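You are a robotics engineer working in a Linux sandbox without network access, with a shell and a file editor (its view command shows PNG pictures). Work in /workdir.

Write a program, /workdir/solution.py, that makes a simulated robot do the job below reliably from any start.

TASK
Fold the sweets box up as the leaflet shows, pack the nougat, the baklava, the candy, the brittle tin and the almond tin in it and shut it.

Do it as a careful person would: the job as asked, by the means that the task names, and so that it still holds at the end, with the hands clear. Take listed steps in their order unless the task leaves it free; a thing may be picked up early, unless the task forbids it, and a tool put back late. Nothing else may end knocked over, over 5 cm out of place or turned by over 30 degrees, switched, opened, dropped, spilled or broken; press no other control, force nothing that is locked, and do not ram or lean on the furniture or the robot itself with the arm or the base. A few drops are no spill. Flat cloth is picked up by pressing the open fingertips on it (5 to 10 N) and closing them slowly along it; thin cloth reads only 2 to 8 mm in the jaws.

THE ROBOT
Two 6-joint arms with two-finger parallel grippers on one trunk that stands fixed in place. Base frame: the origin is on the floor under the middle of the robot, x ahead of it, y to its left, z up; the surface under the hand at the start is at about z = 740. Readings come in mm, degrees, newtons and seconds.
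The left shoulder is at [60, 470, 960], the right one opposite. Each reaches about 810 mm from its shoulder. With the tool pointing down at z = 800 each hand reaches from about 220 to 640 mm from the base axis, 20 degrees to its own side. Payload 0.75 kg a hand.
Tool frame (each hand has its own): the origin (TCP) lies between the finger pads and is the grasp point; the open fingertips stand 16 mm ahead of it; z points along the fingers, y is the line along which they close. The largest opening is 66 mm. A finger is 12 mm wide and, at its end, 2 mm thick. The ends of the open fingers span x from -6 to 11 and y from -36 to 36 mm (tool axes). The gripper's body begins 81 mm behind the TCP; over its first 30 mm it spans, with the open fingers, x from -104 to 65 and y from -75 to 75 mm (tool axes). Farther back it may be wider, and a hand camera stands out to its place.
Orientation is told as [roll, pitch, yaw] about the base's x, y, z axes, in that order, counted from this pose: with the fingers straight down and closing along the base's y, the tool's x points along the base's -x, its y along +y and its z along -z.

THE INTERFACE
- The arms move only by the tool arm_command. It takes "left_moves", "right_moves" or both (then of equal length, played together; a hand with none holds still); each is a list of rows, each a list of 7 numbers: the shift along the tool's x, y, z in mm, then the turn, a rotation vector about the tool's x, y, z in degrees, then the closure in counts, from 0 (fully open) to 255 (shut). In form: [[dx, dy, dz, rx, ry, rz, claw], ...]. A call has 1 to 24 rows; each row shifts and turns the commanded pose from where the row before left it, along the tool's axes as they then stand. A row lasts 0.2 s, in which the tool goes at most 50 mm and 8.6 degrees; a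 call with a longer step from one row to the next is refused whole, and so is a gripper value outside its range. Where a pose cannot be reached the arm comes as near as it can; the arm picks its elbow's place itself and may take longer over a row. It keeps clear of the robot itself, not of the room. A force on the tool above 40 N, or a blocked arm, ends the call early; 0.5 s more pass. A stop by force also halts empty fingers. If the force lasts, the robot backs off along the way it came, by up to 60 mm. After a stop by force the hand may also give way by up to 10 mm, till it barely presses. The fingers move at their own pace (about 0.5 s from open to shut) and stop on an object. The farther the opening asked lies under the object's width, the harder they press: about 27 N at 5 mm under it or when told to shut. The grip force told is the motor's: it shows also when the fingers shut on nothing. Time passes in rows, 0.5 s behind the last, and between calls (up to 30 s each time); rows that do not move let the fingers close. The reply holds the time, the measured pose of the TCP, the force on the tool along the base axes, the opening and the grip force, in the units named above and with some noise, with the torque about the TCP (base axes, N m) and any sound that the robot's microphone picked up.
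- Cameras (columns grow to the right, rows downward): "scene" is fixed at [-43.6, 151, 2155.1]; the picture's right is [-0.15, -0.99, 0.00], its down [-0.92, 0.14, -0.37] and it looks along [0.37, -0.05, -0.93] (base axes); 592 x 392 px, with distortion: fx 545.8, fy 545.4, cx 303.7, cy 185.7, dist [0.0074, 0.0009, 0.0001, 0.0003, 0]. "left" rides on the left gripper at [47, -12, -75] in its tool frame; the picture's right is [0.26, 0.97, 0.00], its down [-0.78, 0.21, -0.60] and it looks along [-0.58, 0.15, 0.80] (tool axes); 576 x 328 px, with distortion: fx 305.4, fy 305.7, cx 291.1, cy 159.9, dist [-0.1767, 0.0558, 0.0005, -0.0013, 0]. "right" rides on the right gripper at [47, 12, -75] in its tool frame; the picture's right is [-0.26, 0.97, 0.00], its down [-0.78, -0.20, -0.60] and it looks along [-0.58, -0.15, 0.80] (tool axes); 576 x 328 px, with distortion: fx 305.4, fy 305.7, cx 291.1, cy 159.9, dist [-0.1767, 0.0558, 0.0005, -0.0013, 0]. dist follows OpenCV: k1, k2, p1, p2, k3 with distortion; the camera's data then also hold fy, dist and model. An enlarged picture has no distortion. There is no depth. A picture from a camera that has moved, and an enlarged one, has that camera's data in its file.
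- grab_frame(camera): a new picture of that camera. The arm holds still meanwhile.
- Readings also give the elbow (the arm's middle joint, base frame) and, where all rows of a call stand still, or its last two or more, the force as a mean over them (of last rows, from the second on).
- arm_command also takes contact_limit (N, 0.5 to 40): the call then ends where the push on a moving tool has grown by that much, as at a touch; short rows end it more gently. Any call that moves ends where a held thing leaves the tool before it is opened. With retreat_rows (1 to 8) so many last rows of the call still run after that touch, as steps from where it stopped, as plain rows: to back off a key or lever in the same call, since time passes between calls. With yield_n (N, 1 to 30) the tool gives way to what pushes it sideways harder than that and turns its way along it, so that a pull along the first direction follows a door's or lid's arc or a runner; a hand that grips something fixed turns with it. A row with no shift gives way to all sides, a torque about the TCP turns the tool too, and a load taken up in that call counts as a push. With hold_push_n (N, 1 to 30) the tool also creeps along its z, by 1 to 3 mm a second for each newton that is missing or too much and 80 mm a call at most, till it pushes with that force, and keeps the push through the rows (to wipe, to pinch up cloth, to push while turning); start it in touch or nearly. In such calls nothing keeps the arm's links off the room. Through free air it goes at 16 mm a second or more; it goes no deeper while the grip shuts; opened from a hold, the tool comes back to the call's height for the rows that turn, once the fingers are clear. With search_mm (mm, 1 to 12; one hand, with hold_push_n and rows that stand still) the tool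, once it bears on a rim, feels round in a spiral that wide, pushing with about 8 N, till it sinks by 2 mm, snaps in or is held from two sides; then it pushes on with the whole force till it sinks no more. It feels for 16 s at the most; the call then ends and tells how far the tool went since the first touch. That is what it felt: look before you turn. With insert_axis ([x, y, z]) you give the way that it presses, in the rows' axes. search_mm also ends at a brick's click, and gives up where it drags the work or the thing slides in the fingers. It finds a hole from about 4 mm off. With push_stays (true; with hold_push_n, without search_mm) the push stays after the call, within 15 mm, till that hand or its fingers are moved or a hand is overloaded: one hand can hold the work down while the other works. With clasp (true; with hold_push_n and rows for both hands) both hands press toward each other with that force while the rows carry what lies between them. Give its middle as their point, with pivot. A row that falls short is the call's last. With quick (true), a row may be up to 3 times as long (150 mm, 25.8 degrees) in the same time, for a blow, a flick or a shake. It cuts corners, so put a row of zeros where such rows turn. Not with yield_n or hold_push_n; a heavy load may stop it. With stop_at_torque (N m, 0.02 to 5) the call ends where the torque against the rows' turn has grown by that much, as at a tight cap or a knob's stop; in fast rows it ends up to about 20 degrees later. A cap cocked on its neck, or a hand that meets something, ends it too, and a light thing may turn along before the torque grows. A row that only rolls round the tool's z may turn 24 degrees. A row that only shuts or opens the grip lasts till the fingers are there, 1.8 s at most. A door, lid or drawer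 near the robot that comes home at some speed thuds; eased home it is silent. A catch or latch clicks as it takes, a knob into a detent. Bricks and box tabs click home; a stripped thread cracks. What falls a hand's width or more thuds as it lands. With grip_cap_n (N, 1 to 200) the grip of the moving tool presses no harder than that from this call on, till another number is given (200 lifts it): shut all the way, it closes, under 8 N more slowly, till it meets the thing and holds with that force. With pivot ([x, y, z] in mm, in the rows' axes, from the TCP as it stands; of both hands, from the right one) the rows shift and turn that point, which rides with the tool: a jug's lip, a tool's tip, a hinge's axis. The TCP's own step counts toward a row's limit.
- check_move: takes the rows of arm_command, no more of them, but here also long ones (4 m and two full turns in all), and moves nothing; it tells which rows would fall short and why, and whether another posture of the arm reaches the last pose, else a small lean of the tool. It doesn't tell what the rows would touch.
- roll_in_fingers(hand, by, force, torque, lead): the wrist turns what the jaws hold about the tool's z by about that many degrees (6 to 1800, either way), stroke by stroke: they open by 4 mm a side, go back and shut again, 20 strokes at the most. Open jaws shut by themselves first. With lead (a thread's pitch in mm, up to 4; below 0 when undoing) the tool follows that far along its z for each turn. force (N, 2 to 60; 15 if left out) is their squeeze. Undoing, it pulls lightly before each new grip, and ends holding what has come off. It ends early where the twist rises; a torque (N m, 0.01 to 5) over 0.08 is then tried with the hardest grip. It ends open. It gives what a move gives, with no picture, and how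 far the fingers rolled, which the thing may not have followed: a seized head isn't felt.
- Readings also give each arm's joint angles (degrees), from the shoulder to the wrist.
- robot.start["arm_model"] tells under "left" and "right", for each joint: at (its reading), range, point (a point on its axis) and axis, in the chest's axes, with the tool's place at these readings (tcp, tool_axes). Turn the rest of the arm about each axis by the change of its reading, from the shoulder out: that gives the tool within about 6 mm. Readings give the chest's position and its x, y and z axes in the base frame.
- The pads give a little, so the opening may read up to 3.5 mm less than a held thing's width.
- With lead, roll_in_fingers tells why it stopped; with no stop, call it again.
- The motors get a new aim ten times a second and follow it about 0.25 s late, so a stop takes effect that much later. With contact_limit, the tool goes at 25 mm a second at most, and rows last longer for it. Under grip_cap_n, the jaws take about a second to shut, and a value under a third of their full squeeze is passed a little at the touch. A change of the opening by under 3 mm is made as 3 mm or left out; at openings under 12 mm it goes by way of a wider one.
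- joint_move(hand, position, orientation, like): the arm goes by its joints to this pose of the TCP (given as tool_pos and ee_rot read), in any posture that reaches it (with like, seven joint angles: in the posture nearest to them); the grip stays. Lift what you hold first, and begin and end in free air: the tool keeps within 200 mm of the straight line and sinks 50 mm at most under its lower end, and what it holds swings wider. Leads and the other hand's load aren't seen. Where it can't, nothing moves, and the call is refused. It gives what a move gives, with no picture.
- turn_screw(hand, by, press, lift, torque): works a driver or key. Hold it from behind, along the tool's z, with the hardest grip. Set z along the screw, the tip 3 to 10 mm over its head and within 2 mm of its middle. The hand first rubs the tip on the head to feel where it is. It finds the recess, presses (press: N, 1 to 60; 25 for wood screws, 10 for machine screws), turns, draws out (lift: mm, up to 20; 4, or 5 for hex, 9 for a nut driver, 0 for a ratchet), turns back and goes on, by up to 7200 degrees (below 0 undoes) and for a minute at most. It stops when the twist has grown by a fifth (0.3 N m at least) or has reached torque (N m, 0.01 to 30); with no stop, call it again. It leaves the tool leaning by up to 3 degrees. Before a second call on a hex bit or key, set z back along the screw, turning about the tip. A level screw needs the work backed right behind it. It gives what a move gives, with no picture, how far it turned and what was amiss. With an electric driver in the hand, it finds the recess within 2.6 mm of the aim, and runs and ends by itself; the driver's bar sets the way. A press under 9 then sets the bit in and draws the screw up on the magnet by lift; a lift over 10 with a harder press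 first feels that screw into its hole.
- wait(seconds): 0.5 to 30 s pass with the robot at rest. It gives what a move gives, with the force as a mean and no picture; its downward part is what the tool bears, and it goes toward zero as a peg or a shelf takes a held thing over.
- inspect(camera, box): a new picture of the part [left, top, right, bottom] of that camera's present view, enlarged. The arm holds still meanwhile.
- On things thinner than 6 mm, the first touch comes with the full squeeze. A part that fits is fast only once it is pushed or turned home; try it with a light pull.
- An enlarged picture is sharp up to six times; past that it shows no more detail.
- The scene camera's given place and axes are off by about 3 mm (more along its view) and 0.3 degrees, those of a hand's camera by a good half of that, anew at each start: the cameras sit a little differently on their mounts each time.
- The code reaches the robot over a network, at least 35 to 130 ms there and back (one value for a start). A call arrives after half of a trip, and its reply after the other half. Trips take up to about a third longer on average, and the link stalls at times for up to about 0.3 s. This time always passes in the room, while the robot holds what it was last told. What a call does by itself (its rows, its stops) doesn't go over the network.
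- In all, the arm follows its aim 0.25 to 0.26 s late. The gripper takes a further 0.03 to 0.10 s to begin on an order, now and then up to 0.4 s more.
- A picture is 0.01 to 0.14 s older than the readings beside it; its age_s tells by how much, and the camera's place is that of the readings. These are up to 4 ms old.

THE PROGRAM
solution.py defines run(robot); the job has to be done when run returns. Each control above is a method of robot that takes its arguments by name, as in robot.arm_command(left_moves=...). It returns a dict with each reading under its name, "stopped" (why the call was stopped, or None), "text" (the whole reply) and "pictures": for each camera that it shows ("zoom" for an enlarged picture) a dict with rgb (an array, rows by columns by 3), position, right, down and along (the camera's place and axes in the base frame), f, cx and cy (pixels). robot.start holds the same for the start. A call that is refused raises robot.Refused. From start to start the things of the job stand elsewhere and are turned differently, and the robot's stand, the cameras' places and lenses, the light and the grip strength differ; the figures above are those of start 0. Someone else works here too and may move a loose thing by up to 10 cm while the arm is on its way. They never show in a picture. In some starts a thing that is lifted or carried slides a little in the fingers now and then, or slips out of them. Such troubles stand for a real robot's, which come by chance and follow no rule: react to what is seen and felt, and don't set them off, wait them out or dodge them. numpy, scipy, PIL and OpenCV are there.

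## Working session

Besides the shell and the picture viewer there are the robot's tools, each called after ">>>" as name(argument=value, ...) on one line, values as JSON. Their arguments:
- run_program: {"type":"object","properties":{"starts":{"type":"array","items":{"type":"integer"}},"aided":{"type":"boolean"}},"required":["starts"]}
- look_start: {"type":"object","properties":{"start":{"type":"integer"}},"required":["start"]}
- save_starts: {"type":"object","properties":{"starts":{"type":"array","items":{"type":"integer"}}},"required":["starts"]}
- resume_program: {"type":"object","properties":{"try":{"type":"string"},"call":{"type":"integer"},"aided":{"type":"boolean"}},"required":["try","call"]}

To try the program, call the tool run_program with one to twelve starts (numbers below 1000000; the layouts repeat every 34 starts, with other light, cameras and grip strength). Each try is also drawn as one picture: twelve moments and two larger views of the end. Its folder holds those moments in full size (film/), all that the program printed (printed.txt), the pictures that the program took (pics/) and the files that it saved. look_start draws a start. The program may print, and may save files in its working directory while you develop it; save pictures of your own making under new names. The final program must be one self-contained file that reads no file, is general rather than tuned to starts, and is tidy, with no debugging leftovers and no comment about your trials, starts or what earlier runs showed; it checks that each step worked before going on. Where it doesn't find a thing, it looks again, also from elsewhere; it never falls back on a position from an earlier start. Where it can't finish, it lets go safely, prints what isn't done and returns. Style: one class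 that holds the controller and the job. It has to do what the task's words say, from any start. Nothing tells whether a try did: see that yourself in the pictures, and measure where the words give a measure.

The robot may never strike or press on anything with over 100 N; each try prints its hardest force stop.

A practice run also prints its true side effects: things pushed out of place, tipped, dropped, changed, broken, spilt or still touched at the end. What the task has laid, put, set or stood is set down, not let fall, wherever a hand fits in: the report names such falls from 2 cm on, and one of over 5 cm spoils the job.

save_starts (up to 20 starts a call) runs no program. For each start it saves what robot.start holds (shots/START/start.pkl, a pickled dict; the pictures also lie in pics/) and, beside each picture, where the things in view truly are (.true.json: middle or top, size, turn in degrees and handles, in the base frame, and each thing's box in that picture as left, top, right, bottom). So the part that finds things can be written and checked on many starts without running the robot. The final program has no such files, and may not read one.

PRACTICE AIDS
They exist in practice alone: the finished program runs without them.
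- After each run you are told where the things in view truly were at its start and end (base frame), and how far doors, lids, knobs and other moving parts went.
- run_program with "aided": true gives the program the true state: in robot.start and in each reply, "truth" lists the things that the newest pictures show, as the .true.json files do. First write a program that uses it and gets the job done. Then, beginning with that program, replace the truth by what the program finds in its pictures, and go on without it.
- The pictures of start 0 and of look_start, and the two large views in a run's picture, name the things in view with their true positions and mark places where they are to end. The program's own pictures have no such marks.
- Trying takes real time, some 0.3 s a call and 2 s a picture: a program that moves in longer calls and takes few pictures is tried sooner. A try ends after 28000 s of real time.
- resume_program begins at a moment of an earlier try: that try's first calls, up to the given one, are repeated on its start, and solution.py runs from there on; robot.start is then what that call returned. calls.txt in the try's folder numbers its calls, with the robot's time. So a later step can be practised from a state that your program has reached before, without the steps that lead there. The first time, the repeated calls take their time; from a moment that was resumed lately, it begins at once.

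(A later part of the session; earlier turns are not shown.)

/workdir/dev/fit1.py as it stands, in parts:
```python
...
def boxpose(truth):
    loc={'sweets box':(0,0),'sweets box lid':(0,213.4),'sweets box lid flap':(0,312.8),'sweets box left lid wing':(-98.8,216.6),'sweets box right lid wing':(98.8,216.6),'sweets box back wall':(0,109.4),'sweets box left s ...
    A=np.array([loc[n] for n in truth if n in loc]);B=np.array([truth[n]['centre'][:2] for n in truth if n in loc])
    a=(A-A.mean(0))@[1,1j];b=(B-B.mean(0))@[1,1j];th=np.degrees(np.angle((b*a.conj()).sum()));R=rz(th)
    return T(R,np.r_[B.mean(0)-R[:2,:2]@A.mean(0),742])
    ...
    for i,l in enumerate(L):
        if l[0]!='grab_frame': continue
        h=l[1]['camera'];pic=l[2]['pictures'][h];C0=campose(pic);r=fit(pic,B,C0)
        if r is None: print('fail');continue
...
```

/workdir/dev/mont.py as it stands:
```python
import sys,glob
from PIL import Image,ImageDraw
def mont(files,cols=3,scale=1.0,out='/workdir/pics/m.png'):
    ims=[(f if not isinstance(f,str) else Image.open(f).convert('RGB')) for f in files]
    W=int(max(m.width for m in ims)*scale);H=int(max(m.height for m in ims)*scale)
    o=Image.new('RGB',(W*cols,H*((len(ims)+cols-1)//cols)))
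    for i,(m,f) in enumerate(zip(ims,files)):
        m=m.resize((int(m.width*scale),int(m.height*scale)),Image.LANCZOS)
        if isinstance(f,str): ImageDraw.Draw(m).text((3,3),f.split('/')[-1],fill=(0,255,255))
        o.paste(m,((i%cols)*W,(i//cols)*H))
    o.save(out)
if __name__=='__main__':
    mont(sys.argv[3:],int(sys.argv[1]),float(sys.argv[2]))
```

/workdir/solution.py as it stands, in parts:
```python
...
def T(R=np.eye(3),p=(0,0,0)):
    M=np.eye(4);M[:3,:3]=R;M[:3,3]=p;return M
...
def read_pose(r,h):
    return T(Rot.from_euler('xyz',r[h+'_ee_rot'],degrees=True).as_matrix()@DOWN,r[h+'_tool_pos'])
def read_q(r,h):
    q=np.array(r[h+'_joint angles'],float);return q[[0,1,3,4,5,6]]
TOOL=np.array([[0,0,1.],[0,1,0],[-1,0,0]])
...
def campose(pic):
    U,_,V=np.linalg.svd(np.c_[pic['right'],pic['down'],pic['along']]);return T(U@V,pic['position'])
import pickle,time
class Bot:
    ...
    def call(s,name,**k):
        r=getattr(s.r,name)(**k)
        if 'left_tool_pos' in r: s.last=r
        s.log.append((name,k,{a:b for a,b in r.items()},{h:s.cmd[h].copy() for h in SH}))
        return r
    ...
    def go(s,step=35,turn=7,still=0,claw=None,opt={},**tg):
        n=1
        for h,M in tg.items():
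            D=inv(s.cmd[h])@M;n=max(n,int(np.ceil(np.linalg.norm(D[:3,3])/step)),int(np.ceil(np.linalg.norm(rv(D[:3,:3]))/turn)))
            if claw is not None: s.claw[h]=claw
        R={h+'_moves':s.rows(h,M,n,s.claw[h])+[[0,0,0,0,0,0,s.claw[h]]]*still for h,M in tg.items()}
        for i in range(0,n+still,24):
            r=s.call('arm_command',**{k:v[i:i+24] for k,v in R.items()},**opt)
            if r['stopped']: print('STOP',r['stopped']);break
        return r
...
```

```bash
cd /workdir; cat > dev/head.py <<'E'
"""Fold a mailer box from its flat blank, pack five sweets in it and shut it.

Lengths are in mm, angles in degrees, forces in N.  The box frame has its origin
on the table under the middle of the floor panel, with y toward the lid.
"""
import cv2
import numpy as np
from scipy.ndimage import map_coordinates
from scipy.optimize import least_squares
from scipy.spatial.transform import Rotation

HANDS = ("left", "right")
SIDE = {"left": 1, "right": -1}
OTHER = {"left": "right", "right": "left"}
TABLE = 740.0
CARD = 3.0
UP = np.array([0.0, 0.0, 1.0])

# The arms: links, joint senses and limits, servo stiffness, sag and friction.
SHOULDER = {h: np.array([60.0, 470.0 * SIDE[h], 960.0]) for h in HANDS}
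SENSE = {"left": np.array([-1.0, 1, 1, -1, 1, -1]), "right": np.ones(6)}
UPPER_ARM, FOREARM, WRIST = np.array([59.55, 0.0, 300.0]), 300.0, 199.7
FLANGE = np.array([[0.0, 0, 1], [0, 1, 0], [-1, 0, 0]])
DOWN = np.diag([-1.0, 1.0, -1.0])
JOINT_LOW = np.array([-170.0, -100, 14, -165, 10, -170])
JOINT_HIGH = np.array([170.0, 68, 170, 165, 122, 170])
SERVO = np.radians([43.0, 265, 227, 10, 37, 10.4])
SAG = np.array([0.0, 0.21, 0.07, 1.5, 1.5, 4.0])
PLAY = np.array([0.28, 0.70, 0.52, 0.05, 0.10, 0.30])
TIP = np.array([3.0, 0.0, 16.0])
OPEN = 66.0

# The blank: for each panel its parent, a point and the axis of its crease, and its outline.
PANELS = {
    "floor": (None, None, None, [(84, -84), (84, 84), (-84, 84), (-84, -84)]),
    "front": ("floor", (0, -84), (-1, 0), [(85, -134), (85, -84), (-85, -84), (-85, -134)]),
    "rim": ("front", (0, -134), (-1, 0), [(81, -141), (81, -134), (-81, -134), (-81, -141)]),
    "inner": ("rim", (0, -141), (-1, 0), [
        (-78.2, -189.8), (-64, -189.8), (-61.8, -193), (-30.8, -193), (-28.3, -189.8), (28.3, -189.8),
        (30.8, -193), (61.8, -193), (64, -189.8), (78.2, -189.8), (80.7, -141), (-80.7, -141)]),
    "back": ("floor", (0, 84), (1, 0), [(84, 84), (84, 134.3), (-84, 134.3), (-84, 84)]),
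    "lid": ("back", (0, 134.3), (1, 0), [(80.3, 134.3), (80.3, 292.5), (-80.3, 292.5), (-80.3, 134.3)]),
    "flap": ("lid", (0, 292.5), (1, 0), [(74.7, 292.5), (63, 334.2), (-63, 334.2), (-74.7, 292.5)]),
}
for _s in (1, -1):
    for _name, _parent, _point, _axis, _outline in (
            ("side", "floor", (84, 0), (0, -_s), [(84, -81.6), (134, -81.6), (134, 81.6), (84, 81.6)]),
            ("front ear", ("side", _s), (0, -81), (-1, 0),
             [(87.5, -141.3), (122, -141.3), (131.8, -121.5), (131.8, -81.6), (87.5, -81.6)]),
            ("back ear", ("side", _s), (0, 81), (1, 0),
             [(87.5, 81.6), (131.8, 81.6), (131.8, 117.5), (122, 138), (87.5, 138)]),
            ("wing", "lid", (79.5, 0), (0, -_s), [
                (80.3, 141), (87.6, 142.3), (96.6, 148.3), (103.5, 156), (113.2, 170.3), (121.3, 187),
                (121.3, 269.5), (80.3, 286)])):
        PANELS[_name, _s] = (_parent, (_point[0] * _s, _point[1]), _axis, [(x * _s, y) for x, y in _outline][::_s])


class Failed(Exception):
    """A step of the job could not be done."""


def turn(axis, angle):
    """Rotation about the x, y or z axis (0, 1, 2)."""
    c, s = np.cos(np.radians(angle)), np.sin(np.radians(angle))
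    i, j = (axis + 1) % 3, (axis + 2) % 3
    R = np.eye(3)
    R[i, i], R[i, j], R[j, i], R[j, j] = c, -s, s, c
    return R


def spin(vector):
    return cv2.Rodrigues(np.radians(np.asarray(vector, float)))[0]


def spin_of(R):
    return Rotation.from_matrix(R).as_rotvec(degrees=True)


def frame(R=None, p=(0, 0, 0)):
    M = np.eye(4)
    M[:3, :3], M[:3, 3] = np.eye(3) if R is None else R, p
    return M


def inverse(M):
    return frame(M[:3, :3].T, -M[:3, :3].T @ M[:3, 3])


def carry(M, points):
    return np.asarray(points, float) @ M[:3, :3].T + M[:3, 3]


def blend(A, B, t):
    R = A[:3, :3] @ spin(t * spin_of(A[:3, :3].T @ B[:3, :3]))
    return frame(R, A[:3, 3] + t * (B[:3, 3] - A[:3, 3]))


def unit(v):
    return np.asarray(v, float) / np.linalg.norm(v)


def wrap(angle):
    return (angle + 180) % 360 - 180


def lean(heading, tilt, roll=0.0):
    """Fingers leaning by tilt from straight down toward heading, rolled about themselves."""
    return turn(2, heading) @ turn(1, -tilt) @ DOWN @ turn(2, roll)


def arm_chain(hand, q):
    """Pose of the TCP, and each joint's axis and a point on it."""
    q = q * SENSE[hand]
    R1 = turn(2, q[0])
    R2 = R1 @ turn(1, q[1])
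    R3 = R2 @ turn(1, q[2] - 90)
    R5 = R3 @ turn(0, q[3]) @ turn(1, q[4])
    elbow = SHOULDER[hand] + R2 @ UPPER_ARM
    wrist = elbow + FOREARM * R3[:, 0]
    axes = np.array([UP, R1[:, 1], R1[:, 1], R3[:, 0], R5[:, 1], R5[:, 0]]) * SENSE[hand][:, None]
    points = np.array([SHOULDER[hand], SHOULDER[hand], elbow, wrist, wrist, wrist])
    return frame(R5 @ turn(0, q[5]) @ FLANGE, wrist + WRIST * R5[:, 0]), axes, points


def arm_angles(hand, M):
    """Joint angles that put the TCP at M; out of reach, the elbow comes out straight."""
    R = M[:3, :3] @ FLANGE.T
    w = M[:3, 3] - WRIST * R[:, 0] - SHOULDER[hand]
    upper, d = np.linalg.norm(UPPER_ARM), np.linalg.norm(w)
    crook = np.arctan2(UPPER_ARM[0], UPPER_ARM[2])
    at_shoulder = np.arccos(np.clip((upper ** 2 + d ** 2 - FOREARM ** 2) / (2 * upper * d), -1, 1))
    at_elbow = np.arccos(np.clip((upper ** 2 + FOREARM ** 2 - d ** 2) / (2 * upper * FOREARM), -1, 1))
    q = np.degrees([np.arctan2(w[1], w[0]), np.arccos(w[2] / d) - at_shoulder - crook, np.pi - at_elbow + crook])
    W = (turn(2, q[0]) @ turn(1, q[1] + q[2] - 90)).T @ R
    wrist = [np.arctan2(W[1, 0], -W[2, 0]), np.arccos(np.clip(W[0, 0], -1, 1)), np.arctan2(W[0, 1], W[0, 2])]
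    return np.r_[q, np.degrees(wrist)] * SENSE[hand]


def joint_loads(hand, q, force):
    """Torques (N m) at the joints from the arm's weight, and from a force at the fingertips."""
    M, axes, points = arm_chain(hand, q)
    shoulder, elbow, wrist = points[1:4]
    masses = ((0.8, 0.6 * elbow + 0.4 * shoulder, 2), (0.32, 0.65 * elbow + 0.35 * wrist, 3),
              (0.41, 0.15 * elbow + 0.85 * wrist, 4), (0.12, wrist + 45 * M[:3, 2], 5),
              (0.45, carry(M, (-8, 0, -95)), 6))
    weight = np.zeros(6)
    for mass, at, joints in masses:
        weight[:joints] += (np.cross(at - points, -9.81e-3 * mass * UP) * axes).sum(1)[:joints]
    return weight, (np.cross(carry(M, TIP) - points, force) * axes).sum(1) / 1000


def panel_frames(folds):
    """For each panel, the map from the flat blank to the box frame."""
    frames = {}
    for name, (parent, point, axis, _) in PANELS.items():
        if parent is None:
            frames[name] = np.eye(4)
        else:
            R, p = spin(np.r_[axis, 0] * folds.get(name, 0.0)), np.r_[point, CARD / 2]
            frames[name] = frames[parent] @ frame(R, p - R @ p)
    return frames


def cut_edges(spacing):
    """Points along the blank's outer cut edges, as (panel, point, outward normal)."""
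    shapes = [np.float32(panel[3]) for panel in PANELS.values()]
    found = []
    for name, shape in zip(PANELS, shapes):
        for a, b in zip(shape, np.roll(shape, -1, 0)):
            length = np.linalg.norm(b - a)
            along, count = (b - a) / length, max(1, int(length / spacing))
            normal = np.array([along[1], -along[0]], float)
            for s in 2 + (np.arange(count) + 0.5) / count * (length - 4) if length > 8 else ():
                p = a + along * s
                if all(cv2.pointPolygonTest(other, tuple(p + 6 * normal), True) < -2 for other in shapes):
                    found.append((name, np.r_[p, CARD], np.r_[normal, 0]))
    return found


def project(picture, camera, points):
    """Pixels of points seen from the camera pose, and whether they fall inside the picture."""
    X = (np.asarray(points, float) - camera[:3, 3]) @ camera[:3, :3]
    depth = np.maximum(X[..., 2], 1e-3)
    x, y = X[..., 0] / depth, X[..., 1] / depth
    r2 = np.minimum(x * x + y * y, 4)
    k1, k2, p1, p2, k3 = picture.get("dist", np.zeros(5))
    gain = 1 + r2 * (k1 + r2 * (k2 + r2 * k3))
    u = (x * gain + 2 * p1 * x * y + p2 * (r2 + 2 * x * x)) * picture["f"] + picture["cx"]
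    v = (y * gain + 2 * p2 * x * y + p1 * (r2 + 2 * y * y)) * picture.get("fy", picture["f"]) + picture["cy"]
    rows, columns = picture["rgb"].shape[:2]
    return np.stack([u, v], -1), (X[..., 2] > 20) & (u > 2) & (u < columns - 3) & (v > 2) & (v < rows - 3)


def sample(image, pixels):
    return map_coordinates(image, [pixels[..., 1], pixels[..., 0]], order=1, mode="nearest")


def given_camera(picture):
    U, _, V = np.linalg.svd(np.c_[picture["right"], picture["down"], picture["along"]])
    return frame(U @ V, picture["position"])


E
cat > dev/ctl.py <<'E'
class BoxFolder:
    """The controller of both arms and the job that it does."""

    def __init__(self, robot):
        self.robot = robot
        self.reply = robot.start
        self.command = {h: self.read_pose(h) for h in HANDS}
        self.claw = {h: 0 for h in HANDS}
        self.mount = {h: inverse(self.read_pose(h)) @ given_camera(robot.start["pictures"][h]) for h in HANDS}
        self.errors = {"left": np.zeros(18), "right": np.zeros(18), "scene": np.zeros(6)}
        self.bias = {h: np.zeros(6) for h in HANDS}
        self.goal = {h: self.pose(h) for h in HANDS}
        self.push = {h: np.zeros(3) for h in HANDS}
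        self.place = np.zeros(3)
        self.folds = {}
        self.edges = cut_edges(5)

    # ------------------------------------------------------------------ the arms

    def call(self, control, **arguments):
        reply = getattr(self.robot, control)(**arguments)
        if "left_tool_pos" in reply:
            self.reply = reply
        return reply

    def read_pose(self, hand):
        R = Rotation.from_euler("xyz", self.reply[hand + "_ee_rot"], degrees=True).as_matrix()
        return frame(R @ DOWN, self.reply[hand + "_tool_pos"])

    def motors(self, hand):
        return arm_angles(hand, self.read_pose(hand))

    def stand(self, hand, errors):
        """How the arm's foot truly stands against its drawing."""
        R = spin(errors[9:12])
        return frame(R, SHOULDER[hand] - R @ SHOULDER[hand] + errors[6:9])

    def tcp_at(self, hand, q, errors):
        return self.stand(hand, errors) @ arm_chain(hand, q + errors[:6])[0]

    def pose(self, hand):
        """True pose of the point between the fingertips."""
        return self.tcp_at(hand, self.motors(hand), self.errors[hand]) @ frame(p=TIP)

    def solve(self, hand, M):
        """Motor angles that truly put the point between the fingertips at M."""
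        errors = self.errors[hand]
        return arm_angles(hand, inverse(self.stand(hand, errors)) @ M @ frame(p=-TIP)) - errors[:6]

    def margin(self, hand, M):
        """Degrees that the nearest joint has left to its limit at M."""
        q = self.solve(hand, M)
        return min((q - JOINT_LOW).min(), (JOINT_HIGH - q).min())

    def aim_for(self, hand, q, sense, force):
        """Commanded pose under which the soft joints come to q while the fingertips push with force."""
        weight, load = joint_loads(hand, q, force)
        if np.any(force):
            sense = np.where(abs(sense) > 0.5, sense, np.tanh(load / SERVO / 0.15))
        return arm_chain(hand, q - SAG * weight + PLAY * sense + load / SERVO + self.bias[hand])[0]

    def rows_along(self, hand, path):
        """Rows for a path of (true pose, opening, force), with sag and friction made up for."""
        q_before, command, rows = self.motors(hand), self.command[hand], []
        sense = np.zeros(6)
        for M, opening, force in path:
            q = self.solve(hand, M)
            step = q - q_before
            sense = np.where(abs(step) > 1e-6, np.clip(step / 0.05, -1, 1), sense)
            target = self.aim_for(hand, q, sense, force)
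            D = inverse(command) @ target
            shift, rotation = D[:3, 3], spin_of(D[:3, :3])
            part = min(1.0, 49.5 / (np.linalg.norm(shift) + 1e-9), 8.55 / (np.linalg.norm(rotation) + 1e-9))
            rows.append([*(part * shift).tolist(), *(part * rotation).tolist(), round(255 * (1 - opening / OPEN))])
            command, q_before = command @ frame(spin(part * rotation), part * shift), q
        return rows

    def follow(self, **paths):
        """Play the hands' paths together."""
        length = max(map(len, paths.values()))
        rows = {h: self.rows_along(h, path + path[-1:] * (length - len(path))) for h, path in paths.items()}
        for h, path in paths.items():
            self.goal[h], self.claw[h], self.push[h] = path[-1][0], rows[h][-1][6], np.array(path[-1][2], float)
        for first in range(0, length, 24):
            reply = self.call("arm_command", **{h + "_moves": rows[h][first:first + 24] for h in rows})
            if reply["stopped"]:
                print("stopped:", reply["stopped"])
                for h in rows:
                    self.command[h] = self.read_pose(h)
                return False
            for h in rows:
                for row in rows[h][first:first + 24]:
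                    self.command[h] = self.command[h] @ frame(spin(row[3:6]), row[:3])
        return True

    def opening(self, hand):
        return OPEN * (1 - self.claw[hand] / 255)

    def line(self, hand, poses, step=20.0, opening=None, force=(0, 0, 0), start=None):
        """A path through the poses in straight pieces, in rows of at most step mm."""
        path, A = [], self.goal[hand] if start is None else start
        opening = self.opening(hand) if opening is None else opening
        for B in poses:
            D = inverse(A) @ B
            count = int(max(np.linalg.norm(D[:3, 3]) / step, np.linalg.norm(spin_of(D[:3, :3])) / min(7, step))) + 1
            path += [(blend(A, B, (i + 1) / count), opening, force) for i in range(count)]
            A = B
        return path

    def move(self, hand, *poses, rest=0, **how):
        path = self.line(hand, poses, **how)
        return self.follow(**{hand: path + path[-1:] * rest})

    def settle(self, hand, within=1.0, tries=3):
        """Work off what friction has left of the error, in free air."""
        for _ in range(tries):
            if np.linalg.norm(self.pose(hand)[:3, 3] - self.goal[hand][:3, 3]) < within:
                return
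            miss = self.solve(hand, self.goal[hand]) - self.motors(hand)
            self.follow(**{hand: [(self.goal[hand], self.opening(hand), (0, 0, 0))]})
            left = self.solve(hand, self.goal[hand]) - self.motors(hand)
            self.bias[hand] += np.clip(0.7 * left, -0.3, 0.3) * (abs(miss) > 0.03)

    def swing(self, hand, M, opening=None, floor=TABLE + 110):
        """A path to M by the joints, with the fingertips over floor except at its two ends."""
        A, path = self.goal[hand], []
        ends = [frame(p=UP * max(0, floor - X[2, 3])) @ X for X in (A, M)]
        q0, q1 = (self.solve(hand, X) for X in ends)
        poses = []
        for t in np.linspace(0, 1, 61):
            X = self.tcp_at(hand, q0 + t * (q1 - q0), self.errors[hand]) @ frame(p=TIP)
            poses.append(frame(p=UP * max(0, floor - X[2, 3])) @ X)
        poses = [A] + poses + [M]
        steps = [inverse(X) @ Y for X, Y in zip(poses, poses[1:])]
        cost = np.r_[0, np.cumsum([1e-6 + max(np.linalg.norm(D[:3, 3]) / 36, np.linalg.norm(spin_of(D[:3, :3])) / 7.5)
                                   for D in steps])]
        for s in np.linspace(0, cost[-1], int(cost[-1]) + 2)[1:]:
            i = min(np.searchsorted(cost, s) - 1, len(steps) - 1)
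            X = blend(poses[i], poses[i + 1], (s - cost[i]) / (cost[i + 1] - cost[i]))
            path.append((X, self.opening(hand) if opening is None else opening, (0, 0, 0)))
        return path

    def travel(self, hand, M, **how):
        return self.follow(**{hand: self.swing(hand, M, **how)})

    def home(self, hand):
        return frame(lean(-35 * SIDE[hand], 0), (340, 290 * SIDE[hand], 930))

    def anchor(self, hand):
        """Make the commanded pose known by a move to a pose given outright."""
        M = self.read_pose(hand)
        M = frame(M[:3, :3], M[:3, 3] + 10 * UP)
        angles = Rotation.from_matrix(M[:3, :3] @ DOWN).as_euler("xyz", degrees=True)
        self.call("joint_move", hand=hand, position=M[:3, 3].tolist(), orientation=angles.tolist(),
                  like=self.reply[hand + "_joint angles"])
        self.command[hand], self.goal[hand] = M, self.pose(hand)

    # ------------------------------------------------------------------ the cameras

    def view_of(self, name, picture):
        """A picture with the motor angles under which it was taken."""
        view = dict(picture, name=name, rgb=np.asarray(picture["rgb"]), given=given_camera(picture))
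        if name in HANDS:
            view["q"] = arm_angles(name, view["given"] @ inverse(self.mount[name]))
        colour = cv2.GaussianBlur(view["rgb"].astype(np.float32), (0, 0), 0.7)
        view["red"], view["blue"] = colour[..., 0], colour[..., 2]
        return view

    def look(self, name, box=None):
        if box is None:
            return self.view_of(name, self.call("grab_frame", camera=name)["pictures"][name])
        return self.view_of(name, self.call("inspect", camera=name, box=box)["pictures"]["zoom"])

    def camera(self, view, errors=None):
        """True pose of the camera of a view."""
        name = view["name"]
        errors = self.errors[name] if errors is None else errors
        seat = view["given"] if name == "scene" else self.tcp_at(name, view["q"], errors) @ self.mount[name]
        return seat @ frame(spin(errors[-3:]), errors[-6:-3])

    def box(self, place=None):
        x, y, yaw = self.place if place is None else place
        return frame(turn(2, yaw), (x, y, TABLE))

    @staticmethod
    def card_and_table(view):
        """How much each pixel looks like pale card, and like the brown table."""
        ratio = view["blue"] / (view["red"] + 1)
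        return (np.clip((ratio - 0.58) * 8, 0, 1) * np.clip((view["red"] - 60) / 40, 0, 1),
                np.clip((0.68 - ratio) * 8, 0, 1) * np.clip((view["red"] - 30) / 25, 0, 1))

    def flat_edges(self, place=None):
        B = self.box(place)
        return carry(B, [e[1] for e in self.edges]), np.array([e[2] for e in self.edges]) @ B[:3, :3].T

    def find_rim(self, view, camera, points, normals, reach):
        """Where card meets table near the projected points: which were found, their pixels and normals."""
        pixels, seen = project(view, camera, points)
        tangent = project(view, camera, points + np.cross(normals, UP))[0] - pixels
        across = tangent[:, ::-1] * [-1, 1] / (np.linalg.norm(tangent, axis=1, keepdims=True) + 1e-9)
        across *= np.sign((across * (project(view, camera, points + normals)[0] - pixels)).sum(1))[:, None]
        offsets = np.arange(-reach - 3, reach + 3.1, 0.5)
        line = pixels[:, None] + offsets[:, None] * across[:, None]
        blue, red = sample(view["blue"], line), sample(view["red"], line)
        drop = blue[:, 4:-8] - blue[:, 8:-4]
        likely = (red[:, 12:] > 35) & (blue[:, 12:] < 0.72 * red[:, 12:]) & (blue[:, :-12] > 0.66 * red[:, :-12])
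        i, k = np.arange(len(points)), (drop * likely)[:, 1:-1].argmax(1) + 1
        a, b, c = drop[i, k - 1], drop[i, k], drop[i, k + 1]
        offset = offsets[6:-6][k] + 0.5 * np.clip(0.5 * (a - c) / np.minimum(a - 2 * b + c, -1e-3), -1, 1)
        found = seen & likely[i, k] & (b > 0.15 * blue[i, k])
        return found, (pixels + offset[:, None] * across)[found], across[found]

    def match_blank(self, view, spread):
        """Pixels of the flat blank's rim in a view whose camera may be turned by up to spread degrees."""
        points, normals = self.flat_edges()
        camera = self.camera(view)
        card, table = (cv2.GaussianBlur(m, (0, 0), 2) for m in self.card_and_table(view))
        pivot, grid = camera @ frame(p=(0, 0, 60)), np.linspace(-spread, spread, 2 * int(spread) + 1)

        def score(C):
            (inner, seen), (outer, _) = project(view, C, points - 4 * normals), project(view, C, points + 4 * normals)
            return (sample(card, inner) * sample(table, outer) * seen).sum()

        camera = max((pivot @ frame(spin((a, b, c))) @ inverse(pivot) @ camera
                      for a in grid for b in grid for c in grid[::2]), key=score)
        for reach in (12, 8, 5, 3, 3):
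            found, pixels, across = self.find_rim(view, camera, points, normals, reach)
            if found.sum() < 25:
                return None

            def misfit(x):
                at = project(view, camera @ frame(spin(x[3:]), x[:3]), points[found])[0]
                return np.r_[((at - pixels) * across).sum(1), x[:3] / 30, x[3:] / 5]

            fit = least_squares(misfit, np.zeros(6), loss="cauchy", f_scale=reach / 6)
            camera = camera @ frame(spin(fit.x[3:]), fit.x[:3])
        close = abs(fit.fun[:-6]) < 1.2
        if close.sum() < max(25, 0.6 * len(close)):
            return None
        return view, np.flatnonzero(found)[close], pixels[close], across[close]

    def adjust(self, matches):
        """Fit the blank's place and the errors of arms and cameras to all matched views."""
        arm = np.r_[1.0, 0.7, 0.7, 3, 1, 2.5, 3, 3, 3, 0.5, 0.5, 0.2, 1, 1, 2.5, 0.2, 0.2, 0.2]
        scale = np.r_[arm, arm, 3, 3, 5, 0.3, 0.3, 0.3, 300, 300, 300]
        place, rim = self.place.copy(), np.array([e[1] for e in self.edges])

        def unpack(x):
            x = x * scale
            return {"left": x[:18], "right": x[18:36], "scene": x[36:42]}, place + x[42:]

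        def misfit(x):
            errors, at = unpack(x)
            parts = [x]
            for view, index, pixels, across in matches:
                seen = project(view, self.camera(view, errors[view["name"]]), carry(self.box(at), rim[index]))[0]
                parts.append(((seen - pixels) * across).sum(1) / 1.5)
            return np.concatenate(parts)

        start = np.r_[self.errors["left"], self.errors["right"], self.errors["scene"], 0, 0, 0] / scale
        fit = least_squares(misfit, start, x_scale="jac", max_nfev=15)
        self.errors, self.place = unpack(fit.x)
        return 1.5 * np.sqrt(np.mean(fit.fun[len(start):] ** 2))

    def search_blank(self, views):
        """The blank's place from views of the table: the best match of its rim and its face."""
        cell = 4.0
        xs, ys = np.arange(-150, 1000, cell), np.arange(-600, 600, cell)
        ground = np.stack([*np.meshgrid(xs, ys, indexing="ij"), np.full((len(xs), len(ys)), TABLE + CARD)], -1)
        card, table = np.zeros((2,) + ground.shape[:2], np.float32)
        for view in views:
            pixels, seen = project(view, self.camera(view), ground)
            weight = seen * (1.0 if view["name"] == "scene" else 0.35)
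            for total, mask in zip((card, table), self.card_and_table(view)):
                total += sample(mask, pixels) * weight
        rim = np.array([e[1][:2] + 8 * e[2][:2] for e in self.edges])
        best, half = (-np.inf, None), 90
        for yaw in range(-180, 180, 3):
            R = turn(2, yaw)[:2, :2]
            face, ring = np.zeros((2, 2 * half + 1, 2 * half + 1), np.float32)
            for panel in PANELS.values():
                cv2.fillPoly(face, [np.int32(np.round(np.array(panel[3]) @ R.T / cell + half))[:, ::-1]], 1.0)
            for i, j in np.int32(np.round(rim @ R.T / cell + half)):
                cv2.circle(ring, (int(j), int(i)), 2, 1.0, -1)
            ring *= 1 - face
            score = (cv2.matchTemplate(card - 1.5 * table, face / face.sum(), cv2.TM_CCORR)
                     + cv2.matchTemplate(table - 0.5 * card, ring / ring.sum(), cv2.TM_CCORR))
            i, j = np.unravel_index(score.argmax(), score.shape)
            best = max(best, (score[i, j], (xs[i + half], ys[j + half], yaw)))
        return np.array(best[1], float), best[0]

    def viewpoint(self, hand, target, distance, R):
        """Pose of the fingertips with orientation R from which the camera faces target."""
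        mount = self.mount[hand]
        at = target - R @ mount[:3, :3] @ unit((0, -0.1, 1)) * distance
        return frame(R, at - R @ (mount[:3, 3] - TIP))

    def survey_poses(self, hand, count=6):
        """Poses that see much of the blank's rim and differ widely in every joint."""
        points, _ = self.flat_edges()
        picture = self.robot.start["pictures"][hand]
        free = cv2.erode(np.uint8(self.finger_mask(hand) == 0), np.ones((9, 9), np.uint8)).astype(np.float32)
        random, options = np.random.default_rng(0), []
        for _ in range(1500):
            R = lean(-60 * SIDE[hand] + random.uniform(-90, 90), random.uniform(0, 35), random.uniform(-180, 180))
            target = carry(self.box(), (random.uniform(-100, 100), random.uniform(-150, 280), 0))
            M = self.viewpoint(hand, target, random.uniform(220, 340), R)
            x, y, z = M[:3, 3]
            if z < TABLE + 75 or not 290 < x < 500 or y * SIDE[hand] < -60 or self.margin(hand, M) < 12:
                continue
            pixels, seen = project(picture, M @ frame(p=-TIP) @ self.mount[hand], points)
            options.append(((sample(free, pixels) * seen).sum(), self.solve(hand, M), M))
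        options = sorted(options, key=lambda o: -o[0])[:max(count, len(options) // 2)]
        chosen, scale = options[:1], np.array([15, 12, 20, 20, 20, 110])
        while len(chosen) < min(count, len(options)):
            chosen.append(max(options, key=lambda o: o[0] * min(np.linalg.norm((o[1] - c[1]) / scale) for c in chosen)))
        return [c[2] for c in sorted(chosen, key=lambda c: -c[1][5])]

    def finger_mask(self, hand):
        """Where the open fingers stand in a hand's picture."""
        return np.uint8(np.asarray(self.robot.start["pictures"][hand]["rgb"]).max(2) < 70)

    def calibrate(self):
        """Find the blank, then learn from views of it how arms and cameras truly stand."""
        views = [self.view_of(name, picture) for name, picture in self.robot.start["pictures"].items()]
        for hand in HANDS:
            self.anchor(hand)
        self.follow(**{h: self.swing(h, self.home(h)) for h in HANDS})
        views.append(self.look("scene"))
        self.place, score = self.search_blank(views)
        print("blank", self.place, score)
        matches = [m for m in [self.match_blank(views[-1], 0)] if m]
        if matches:
            self.adjust(matches)
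        for hand in HANDS:
            for M in self.survey_poses(hand):
                path = self.swing(hand, M, floor=TABLE + 75)
                self.follow(**{hand: path + path[-1:] * 2})
                known = sum(m[0]["name"] == hand for m in matches)
                match = self.match_blank(self.look(hand), 6 if known < 2 else 2)
                if match:
                    matches.append(match)
                    print(hand, len(match[1]), self.adjust(matches), self.place)
            self.travel(hand, self.home(hand))
E
cat > dev/dbg.py <<'E'


import pickle,os,time
np.set_printoptions(precision=1,suppress=True,linewidth=220)
SHORT={'left side':('side',-1),'right side':('side',1),'left front ear':('front ear',-1),'right front ear':('front ear',1),'left back ear':('back ear',-1),'right back ear':('back ear',1),'left lid wing':('wing',-1),'right lid wing':('wing',1),'front wall':'front','wall top':'rim','inner wall':'inner','back wall':'back','lid':'lid','lid flap':'flap'}
_print=print
def print(*a):
    with open('o.txt','a') as f: _print(*a,file=f)
class Dev(BoxFolder):
    def __init__(s,robot,state=None):
        s.log=[];s.tr={};s.ncall=0
        if state:
            s.__dict__.update(pickle.load(open('/workdir/runs/'+state,'rb')));s.robot=robot;s.log=[]
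            if 'left_tool_pos' in robot.start: s.reply=robot.start
        else: BoxFolder.__init__(s,robot)
        s.note(robot.start)
    def note(s,r):
        s.now={t['name']:t for t in r.get('truth') or []};s.tr.update(s.now)
    def call(s,control,**k):
        r=BoxFolder.call(s,control,**k);s.ncall+=1;s.note(r)
        s.log.append((control,k,{a:b for a,b in r.items() if a!='pictures'},{h:s.goal[h].copy() for h in HANDS},s.place.copy(),dict(s.folds)))
        return r
    def mark(s,name):
        pickle.dump({k:v for k,v in s.__dict__.items() if k not in('robot','log')},open(name+'.pkl','wb'));print('MARK',name,'call',s.ncall,'t',s.reply['clock'])
    def angles(s):
        return {SHORT[n[11:]]:t['now'] for n,t in s.now.items() if 'now' in t}
    def rep(s,tag,h=None):
        b=s.tr.get('sweets box',{});o=''
        if h: o=f"tip {carry(inverse(s.box()),s.pose(h)[:3,3])} e {s.box()[:3,:3].T@(s.pose(h)[:3,3]-s.goal[h][:3,3])} F {s.box()[:3,:3].T@s.reply[h+'_contact_force']} w {s.reply[h+'_gripper_width']}"
        nm=lambda k:k if isinstance(k,str) else k[0].replace('front ','f').replace('back ','b')+'+-'[k[1]<0]
        snd=[l for l in s.reply['text'].split('\n') if 'sound' in l or 'hear' in l or 'click' in l]
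        print(s.ncall,tag,o,'|',*[int(v) for v in b.get('centre',[])],b.get('yaw'),b.get('tilt') or '',' '.join(f'{nm(k)}={v:.0f}' for k,v in s.angles().items() if abs(v)>.6),*snd)
    def finish(s):
        pickle.dump(s.log,open('log.pkl','wb'));s.mark('end')
    def zoom(s,cam,p,half):
        pic=s.pics[cam] if hasattr(s,'pics') else None
        v=dict(pic,name=cam)
        C=given_camera(pic) if cam=='scene' else s.pose(cam)@frame(p=-TIP)@s.mount[cam]
        u=project(v,C,carry(s.box(),p))[0];w=half*pic['f']/np.linalg.norm(carry(s.box(),p)-C[:3,3]);H,W=pic['rgb'].shape[:2]
        w=min(w,W/2-1);hh=w*H/W;u=np.clip(u,[w,hh],[W-w,H-hh])
        return s.look(cam,[int(u[0]-w),int(u[1]-hh),int(u[0]+w),int(u[1]+hh)])
def run(robot):
    s=Dev(robot,STATE)
    if not STATE: s.pics=robot.start['pictures']
    try: exp(s)
    finally: s.finish()
E
cat > mk.sh <<'E'
#!/bin/bash
cd /workdir; (for f in head ctl "$@"; do cat dev/$f.py; done) > solution.py; python3 -c "import ast;ast.parse(open('solution.py').read())"
E
cat > last.sh <<'E'
#!/bin/bash
cd /workdir; n=$(ls runs | sed 's/_.*//' | sort | tail -1); for d in runs/${n}_*; do echo == $d; cat $d/o.txt; tail -5 $d/printed.txt; done; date
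E
chmod +x last.sh
cat > dev/e1.py <<'E'
STATE=None
def exp(s):
    s.calibrate()
    for k,v in s.errors.items(): print(k,v)
    s.rep('cal');s.mark('cal')
E
./mk.sh dbg e1
cat > dev/t1.py <<'E'
import sys,pickle,json,time;sys.path.insert(0,'/workdir')
from solution import *
import builtins;print=builtins.print
class R: pass
for i in range(24):
    r=R();r.start=pickle.load(open(f'/workdir/shots/{i}/start.pkl','rb'));s=BoxFolder(r);t0=time.time()
    b=[t for c in ('scene','left','right') for t in json.load(open(f'/workdir/shots/{i}/pics/000_{c}.true.json'))['things'] if t['name']=='sweets box'][0]
    V=[s.view_of(n,p) for n,p in r.start['pictures'].items()]
    s.place,sc=s.search_blank(V);tr=np.r_[b['centre'][:2],b['yaw']];e0=s.place-tr
    m=s.match_blank([v for v in V if v['name']=='scene'][0],0)
    print(i,e0,round(sc,2),m and (len(m[1]),round(s.adjust([m]),2),s.place-tr),len(s.survey_poses('left')),len(s.survey_poses('right')),round(time.time()-t0,1))
E
python3 dev/t1.py
```

```text
0 [-4. -9. -1.] 1.74 (186, np.float64(0.19), array([-6.9, -8.7,  0.3])) 6 6 0.8
1 [-10.  -8.   0.] 2.25 (271, np.float64(0.16), array([-5. , -1.5, -0.2])) 6 6 0.8
2 [3. 8. 0.] 1.71 (194, np.float64(0.16), array([-2.8,  1.1,  0.5])) 6 6 0.8
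3 [-1.  3.  0.] 1.99 (262, np.float64(0.19), array([-0.8,  0.3, -0.2])) 6 6 0.8
4 [ 8.  2. -3.] 1.39 (139, np.float64(0.28), array([ 0.2,  4.3, -0.3])) 6 6 0.8
5 [4. 4. 0.] 2.19 (266, np.float64(0.18), array([2.3, 1.9, 0.6])) 6 6 0.8
6 [ 3. -4.  0.] 1.85 (204, np.float64(0.15), array([2.8, 4.7, 0. ])) 6 6 0.8
7 [1. 1. 0.] 2.18 (239, np.float64(0.15), array([-2.1,  1.4,  0.1])) 6 6 0.8
8 [ -7. -10.  -1.] 1.95 (235, np.float64(0.18), array([-4.8, -4.8, -0.3])) 6 6 0.8
9 [4. 5. 0.] 2.13 (282, np.float64(0.17), array([ 1.1, -1.6, -0.5])) 6 6 0.8
10 [9. 7. 0.] 1.74 (203, np.float64(0.14), array([-4.6,  2.9,  0.5])) 6 6 0.8
11 [ 0. 11.  1.] 1.69 (216, np.float64(0.2), array([0.6, 0.1, 0.3])) 6 6 0.8
12 [ 2.  3. -1.] 1.96 (228, np.float64(0.22), array([-1.6,  3. , -0.1])) 6 6 0.8
13 [-1. -2. -1.] 2.05 (239, np.float64(0.16), array([-3.9, -4.2, -0.1])) 6 6 0.9
14 [-3.  6.  1.] 2.15 (275, np.float64(0.18), array([ 0.5, -4.6, -0. ])) 6 6 0.9
15 [12.  2. -1.] 1.65 (177, np.float64(0.23), array([-0.2, -3.7,  0.2])) 6 6 0.8
16 [-3. -1.  1.] 2.1 (255, np.float64(0.21), array([-1.2,  4.6,  0.3])) 6 6 0.8
17 [-1. 14. -3.] 1.42 (166, np.float64(0.29), array([-13.6,  11.5,   0.6])) 6 6 0.8
18 [ 2. -2.  0.] 1.5 (183, np.float64(0.18), array([-2.4, -2.2,  0.5])) 6 6 0.8
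19 [ 2. 12. -1.] 1.94 (275, np.float64(0.16), array([-4.2,  5. ,  0.5])) 6 6 0.8
20 [  3. -10.   0.] 1.92 (239, np.float64(0.17), array([-2.2, -5.2, -0.3])) 6 6 0.9
21 [-12.  -3.   0.] 2.17 (280, np.float64(0.19), array([-11.3,  -5.6,   0.6])) 6 6 0.8
22 [8. 1. 0.] 2.17 (230, np.float64(0.17), array([ 2.5, -0.1, -0.4])) 6 6 0.9
23 [-2.  7. -1.] 2.05 (281, np.float64(0.14), array([-4.9,  1. , -0.1])) 6 6 0.8
```

```bash
cd /workdir; cat > dev/e1.py <<'E'
STATE=None
def exp(s):
    s.calibrate()
    for k,v in s.errors.items(): print(k,v)
    s.rep('cal');s.mark('cal')
    B=s.box();P=lambda R,*p:B@frame(R,p)
    # left holds
    s.travel('left',P(lean(-70,25),30,70,30),opening=0);s.settle('left');s.rep('L above','left')
    for z in (10,5,3):
        s.move('left',P(lean(-70,25),30,70,z),step=4);s.rep(f'L{z}','left')
    s.move('left',P(lean(-70,25),30,70,3),force=(0,0,-12),rest=1);s.rep('Lpress','left')
    # right: near finger on the table outside the near side wall
    R=lean(0,12,90)
    F=lambda x,y,z:P(R,x,y,z)@frame(p=(0,33*np.sign(R[0,1]),0))
    print(s.solve('right',F(-140,-40,0)))
    s.travel('right',F(-141,-40,25));s.settle('right');s.rep('R above','right')
    f=lambda:carry(inverse(B)@s.pose('right'),(0,-33*np.sign(R[0,1]),0))
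    s.look('right')
    for z in (8,3,0):
        s.move('right',F(-141,-40,z),step=3);s.rep(f'R{z} {f()}','right')
    s.move('right',F(-141,-40,0),force=(0,0,-3),rest=1);s.rep(f'Rp {f()}','right')
    s.look('right');s.zoom('scene',(-120,-40,20),90);s.mark('down')
    s.move('right',F(-134,-40,0),force=(6,0,-2),step=2,rest=1);s.rep(f'Rin {f()}','right')
    s.zoom('scene',(-120,-40,20),90)
    for a in (5,10,20,30,45):
        s.move('right',F(-84-50*np.cos(np.radians(a)),-40,50*np.sin(np.radians(a))),force=(4,0,0),step=2);s.zoom('scene',(-120,-40,20),90);s.rep(f'a{a} {f()}','right')
E
./mk.sh dbg e1
```

```text
(no output)
```

>>> run_program(starts=[11], aided=true)

```text
start 11: the program ran to its end; ended at 75 s after 59 calls; force stops 0; side effects: gift box is still touched; picture: runs/010_start11/film.png
truly, at the start (base frame, mm): sweets box middle [406.0, 5.0, 741.0], turned 2.0 degrees; nougat middle [379.0, 410.0, 750.0], turned -50.0 degrees; sweets box inside top [406.0, 7.0, 743.0], turned 2.0 degrees; baklava middle [578.0, 377.0, 750.0], turned 137.0 degrees; candy middle [650.0, 348.0, 750.0], turned -89.0 degrees; brittle tin middle [679.0, -324.0, 750.0], turned 46.0 degrees; almond tin middle [353.0, -310.0, 750.0], turned 44.0 degrees; sweets box left front ear middle [301.0, -109.0, 741.0], turned to -0.0 degrees (shut 90.0, open 0.0); sweets box front wall middle [410.0, -104.0, 741.0], turned to -0.0 degrees (shut 90.0, open 0.0); sweets box left side middle [297.0, 1.0, 741.0], turned to 0.0 degrees (shut 90.0, open 0.0); sweets box wall top middle [411.0, -132.0, 741.0], turned to -0.0 degrees (shut 90.0, open 0.0); sweets box inner wall middle [412.0, -160.0, 741.0], turned to -0.0 degrees (shut 90.0, open 0.0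); sweets box right front ear middle [519.0, -101.0, 741.0], turned to -0.0 degrees (shut 90.0, open 0.0); sweets box left back ear middle [293.0, 110.0, 741.0], turned to 0.0 degrees (shut 90.0, open 0.0); sweets box right side middle [515.0, 9.0, 741.0], turned to 0.0 degrees (shut 90.0, open 0.0); sweets box back wall middle [402.0, 114.0, 741.0], turned to -0.0 degrees (shut 90.0, open 0.0)
truly, at the end (base frame, mm): sweets box middle [405.0, 5.0, 741.0], turned 2.0 degrees; nougat middle [379.0, 410.0, 750.0], turned -50.0 degrees; sweets box inside top [405.0, 7.0, 743.0], turned 2.0 degrees; baklava middle [578.0, 377.0, 750.0], turned 137.0 degrees; candy middle [650.0, 348.0, 750.0], turned -89.0 degrees; brittle tin middle [679.0, -324.0, 750.0], turned 46.0 degrees; almond tin middle [353.0, -310.0, 750.0], turned 44.0 degrees; sweets box back wall middle [401.0, 115.0, 741.0], turned to 0.1 degrees (shut 90.0, open 0.0); sweets box right back ear middle [510.0, 118.0, 741.0], turned to 0.1 degrees (shut 90.0, open 0.0); sweets box left front ear middle [301.0, -109.0, 742.0], turned to -0.0 degrees (shut 90.0, open 0.0); sweets box left side middle [296.0, 1.0, 742.0], turned to 0.0 degrees (shut 90.0, open 0.0); sweets box front wall middle [409.0, -104.0, 742.0], turned to -0.0 degrees (shut 90.0, open 0.0); sweets box right side middle [514.0, 9.0, 741.0], turned to 0.1 degrees (shut 90.0, open 0.0); sweets box wall top middle [410.0, -132.0, 742.0], turned to -0.0 degrees (shut 90.0, open 0.0); sweets box inner wall middle [412.0, -160.0, 742.0], turned to -0.0 degrees (shut 90.0, open 0.0); sweets box left back ear middle [292.0, 110.0, 741.0], turned to 0.1 degrees (shut 90.0, open 0.0)
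truly, parts that move: sweets box left front ear turns from 90 (shut) to 0 (open) degrees: -0 at the start, -0 to -0 on the way, -0 at the end; sweets box front wall turns from 90 (shut) to 0 (open) degrees: -0 at the start, -0 to -0 on the way, -0 at the end; sweets box left side turns from 90 (shut) to 0 (open) degrees: 0 at the start, 0 to 0 on the way, 0 at the end; sweets box wall top turns from 90 (shut) to 0 (open) degrees: -0 at the start, -0 to -0 on the way, -0 at the end; sweets box inner wall turns from 90 (shut) to 0 (open) degrees: -0 at the start, -0 to -0 on the way, -0 at the end; sweets box right front ear turns from 90 (shut) to 0 (open) degrees: -0 at the start, -0 to -0 on the way, -0 at the end; sweets box left back ear turns from 90 (shut) to 0 (open) degrees: 0 at the start, 0 to 0.1 on the way, 0.1 at the end; sweets box right side turns from 90 (shut) to 0 (open) degrees: 0 at the start, 0 to 0.1 on the way, 0.1 at the end
```

```bash
cd /workdir; ./last.sh; d=$(ls -d runs/* | tail -1); python3 dev/mont.py 3 0.9 $(ls $d/pics/*.png | tail -9)
```

```text
== runs/010_start11
blank [410.  16.   3.] 2.9222991
left 181 0.20755429034896128 [409.    7.    2.1]
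left 236 0.21951218774201897 [407.6   6.5   2.2]
left 144 0.22639376049216825 [407.9   6.    2.2]
left 129 0.2669801559644175 [408.1   6.6   2.2]
left 181 0.3243316974200802 [408.    5.8   2.2]
left 194 0.31415005057249595 [408.    5.8   2.2]
right 261 0.3029888369803584 [407.4   4.2   2.2]
right 247 0.2922797546446121 [406.    4.1   2.1]
right 202 0.2868201344261411 [406.1   4.8   2.1]
right 208 0.2802730024335695 [406.    4.8   2.1]
right 211 0.280663817178457 [406.2   4.9   2.1]
right 187 0.27633872589785324 [406.2   4.8   2.1]
left [ 0.9  0.1  0.1 -2.8 -0.6  2.6 -1.5 -0.7  0.4  0.1 -0.1 -0.   0.6  1.7 -0.3  0.  -0.  -0.1]
right [ 0.8  0.3  0.1 -2.8  0.5 -1.   3.   1.   0.6 -0.3 -0.3  0.   0.3  1.6  3.5 -0.2 -0.  -0. ]
scene [-1.6  2.   1.3 -0.2  0.1 -0. ]
30 cal  | 406 5 741 2.0  
MARK cal call 30 t 46.2
33 L above tip [30.1 70.6 30.4] e [0.1 0.6 0.4] F [-2.5  2.4  0.7] w 0.0 | 406 5 741 2.0  
34 L10 tip [30.3 70.8  9.8] e [ 0.3  0.8 -0.2] F [-0.6  0.4  0.9] w 0.0 | 406 5 741 2.0  
35 L5 tip [30.2 69.4  6.4] e [ 0.2 -0.6  1.4] F [-2.1  2.2  2.7] w 0.0 | 406 5 741 2.0  
36 L3 tip [31.  68.2  6.3] e [ 1.  -1.8  3.3] F [-3.1  4.5  5.4] w 0.0 | 407 4 741 2.0  
37 Lpress tip [30.4 68.8  6.1] e [ 0.4 -1.2  3.1] F [ 5.4 -7.3 14.3] w 0.0 | 406 4 741 2.0  
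[ 64.9  39.6  90.4 -11.9  44.6 164.6]
40 R above tip [-109.2  -39.8   32.2] e [-0.5  0.2  0.3] F [-0.7 -1.7 -0.4] w 65.9 | 406 5 741 2.0  
42 R8 [-141.9  -40.4    9.2] tip [-109.6  -40.4   16. ] e [-0.9 -0.4  1.1] F [-0.5 -0.8  0.8] w 65.9 | 406 5 741 2.0  
43 R3 [-140.6  -39.3    3.5] tip [-108.3  -39.5   10.4] e [0.4 0.5 0.6] F [-0.  -0.7  0.5] w 65.9 | 406 5 741 2.0  
44 R0 [-140.6  -39.3    0.9] tip [-108.4  -39.4    7.8] e [0.4 0.6 1. ] F [-1.3 -2.9  1.3] w 65.9 | 406 5 741 2.0  
45 Rp [-142.7  -41.2   -2.1] tip [-110.3  -41.2    4.5] e [-1.6 -1.2 -2.3] F [-0.7 -1.2  0.5] w 65.9 | 406 5 741 2.0  
MARK down call 47 t 65.4
48 Rin [-138.1  -42.9   -2.4] tip [-106.   -41.8    5.1] e [-4.2 -1.8 -1.8] F [-19.4  -4.3   5. ] w 66.1 | 405 5 741 2.0  
51 a5 [-138.3  -43.1   -1.9] tip [-106.1  -42.     5.5] e [-4.6 -2.  -5.7] F [-10.2   2.4  -8.8] w 65.9 | 405 5 741 2.0  
53 a10 [-138.4  -43.2   -1.2] tip [-106.2  -42.1    6.1] e [-5.3 -2.1 -9.5] F [-11.    3.1 -11.3] w 65.9 | 405 5 741 2.0  
55 a20 [-100.4  -54.    18.9] tip [-68.5 -54.5  27.1] e [ 30.2 -14.5   3.2] F [-0.7 -0.5 -2.2] w 65.9 | 405 5 741 2.0  
57 a30 [-101.3  -52.6   26.3] tip [-69.4 -52.8  34.5] e [ 25.7 -12.8   2.7] F [ 0.1 -0.3 -1.5] w 65.9 | 405 5 741 2.0  
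59 a45 [-92.3 -53.9  37.6] tip [-60.4 -54.   46. ] e [ 26.7 -14.    3.8] F [-0.6 -0.6 -2.1] w 65.9 | 405 5 741 2.0  
MARK end call 59 t 75.2
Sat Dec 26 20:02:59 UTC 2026
```

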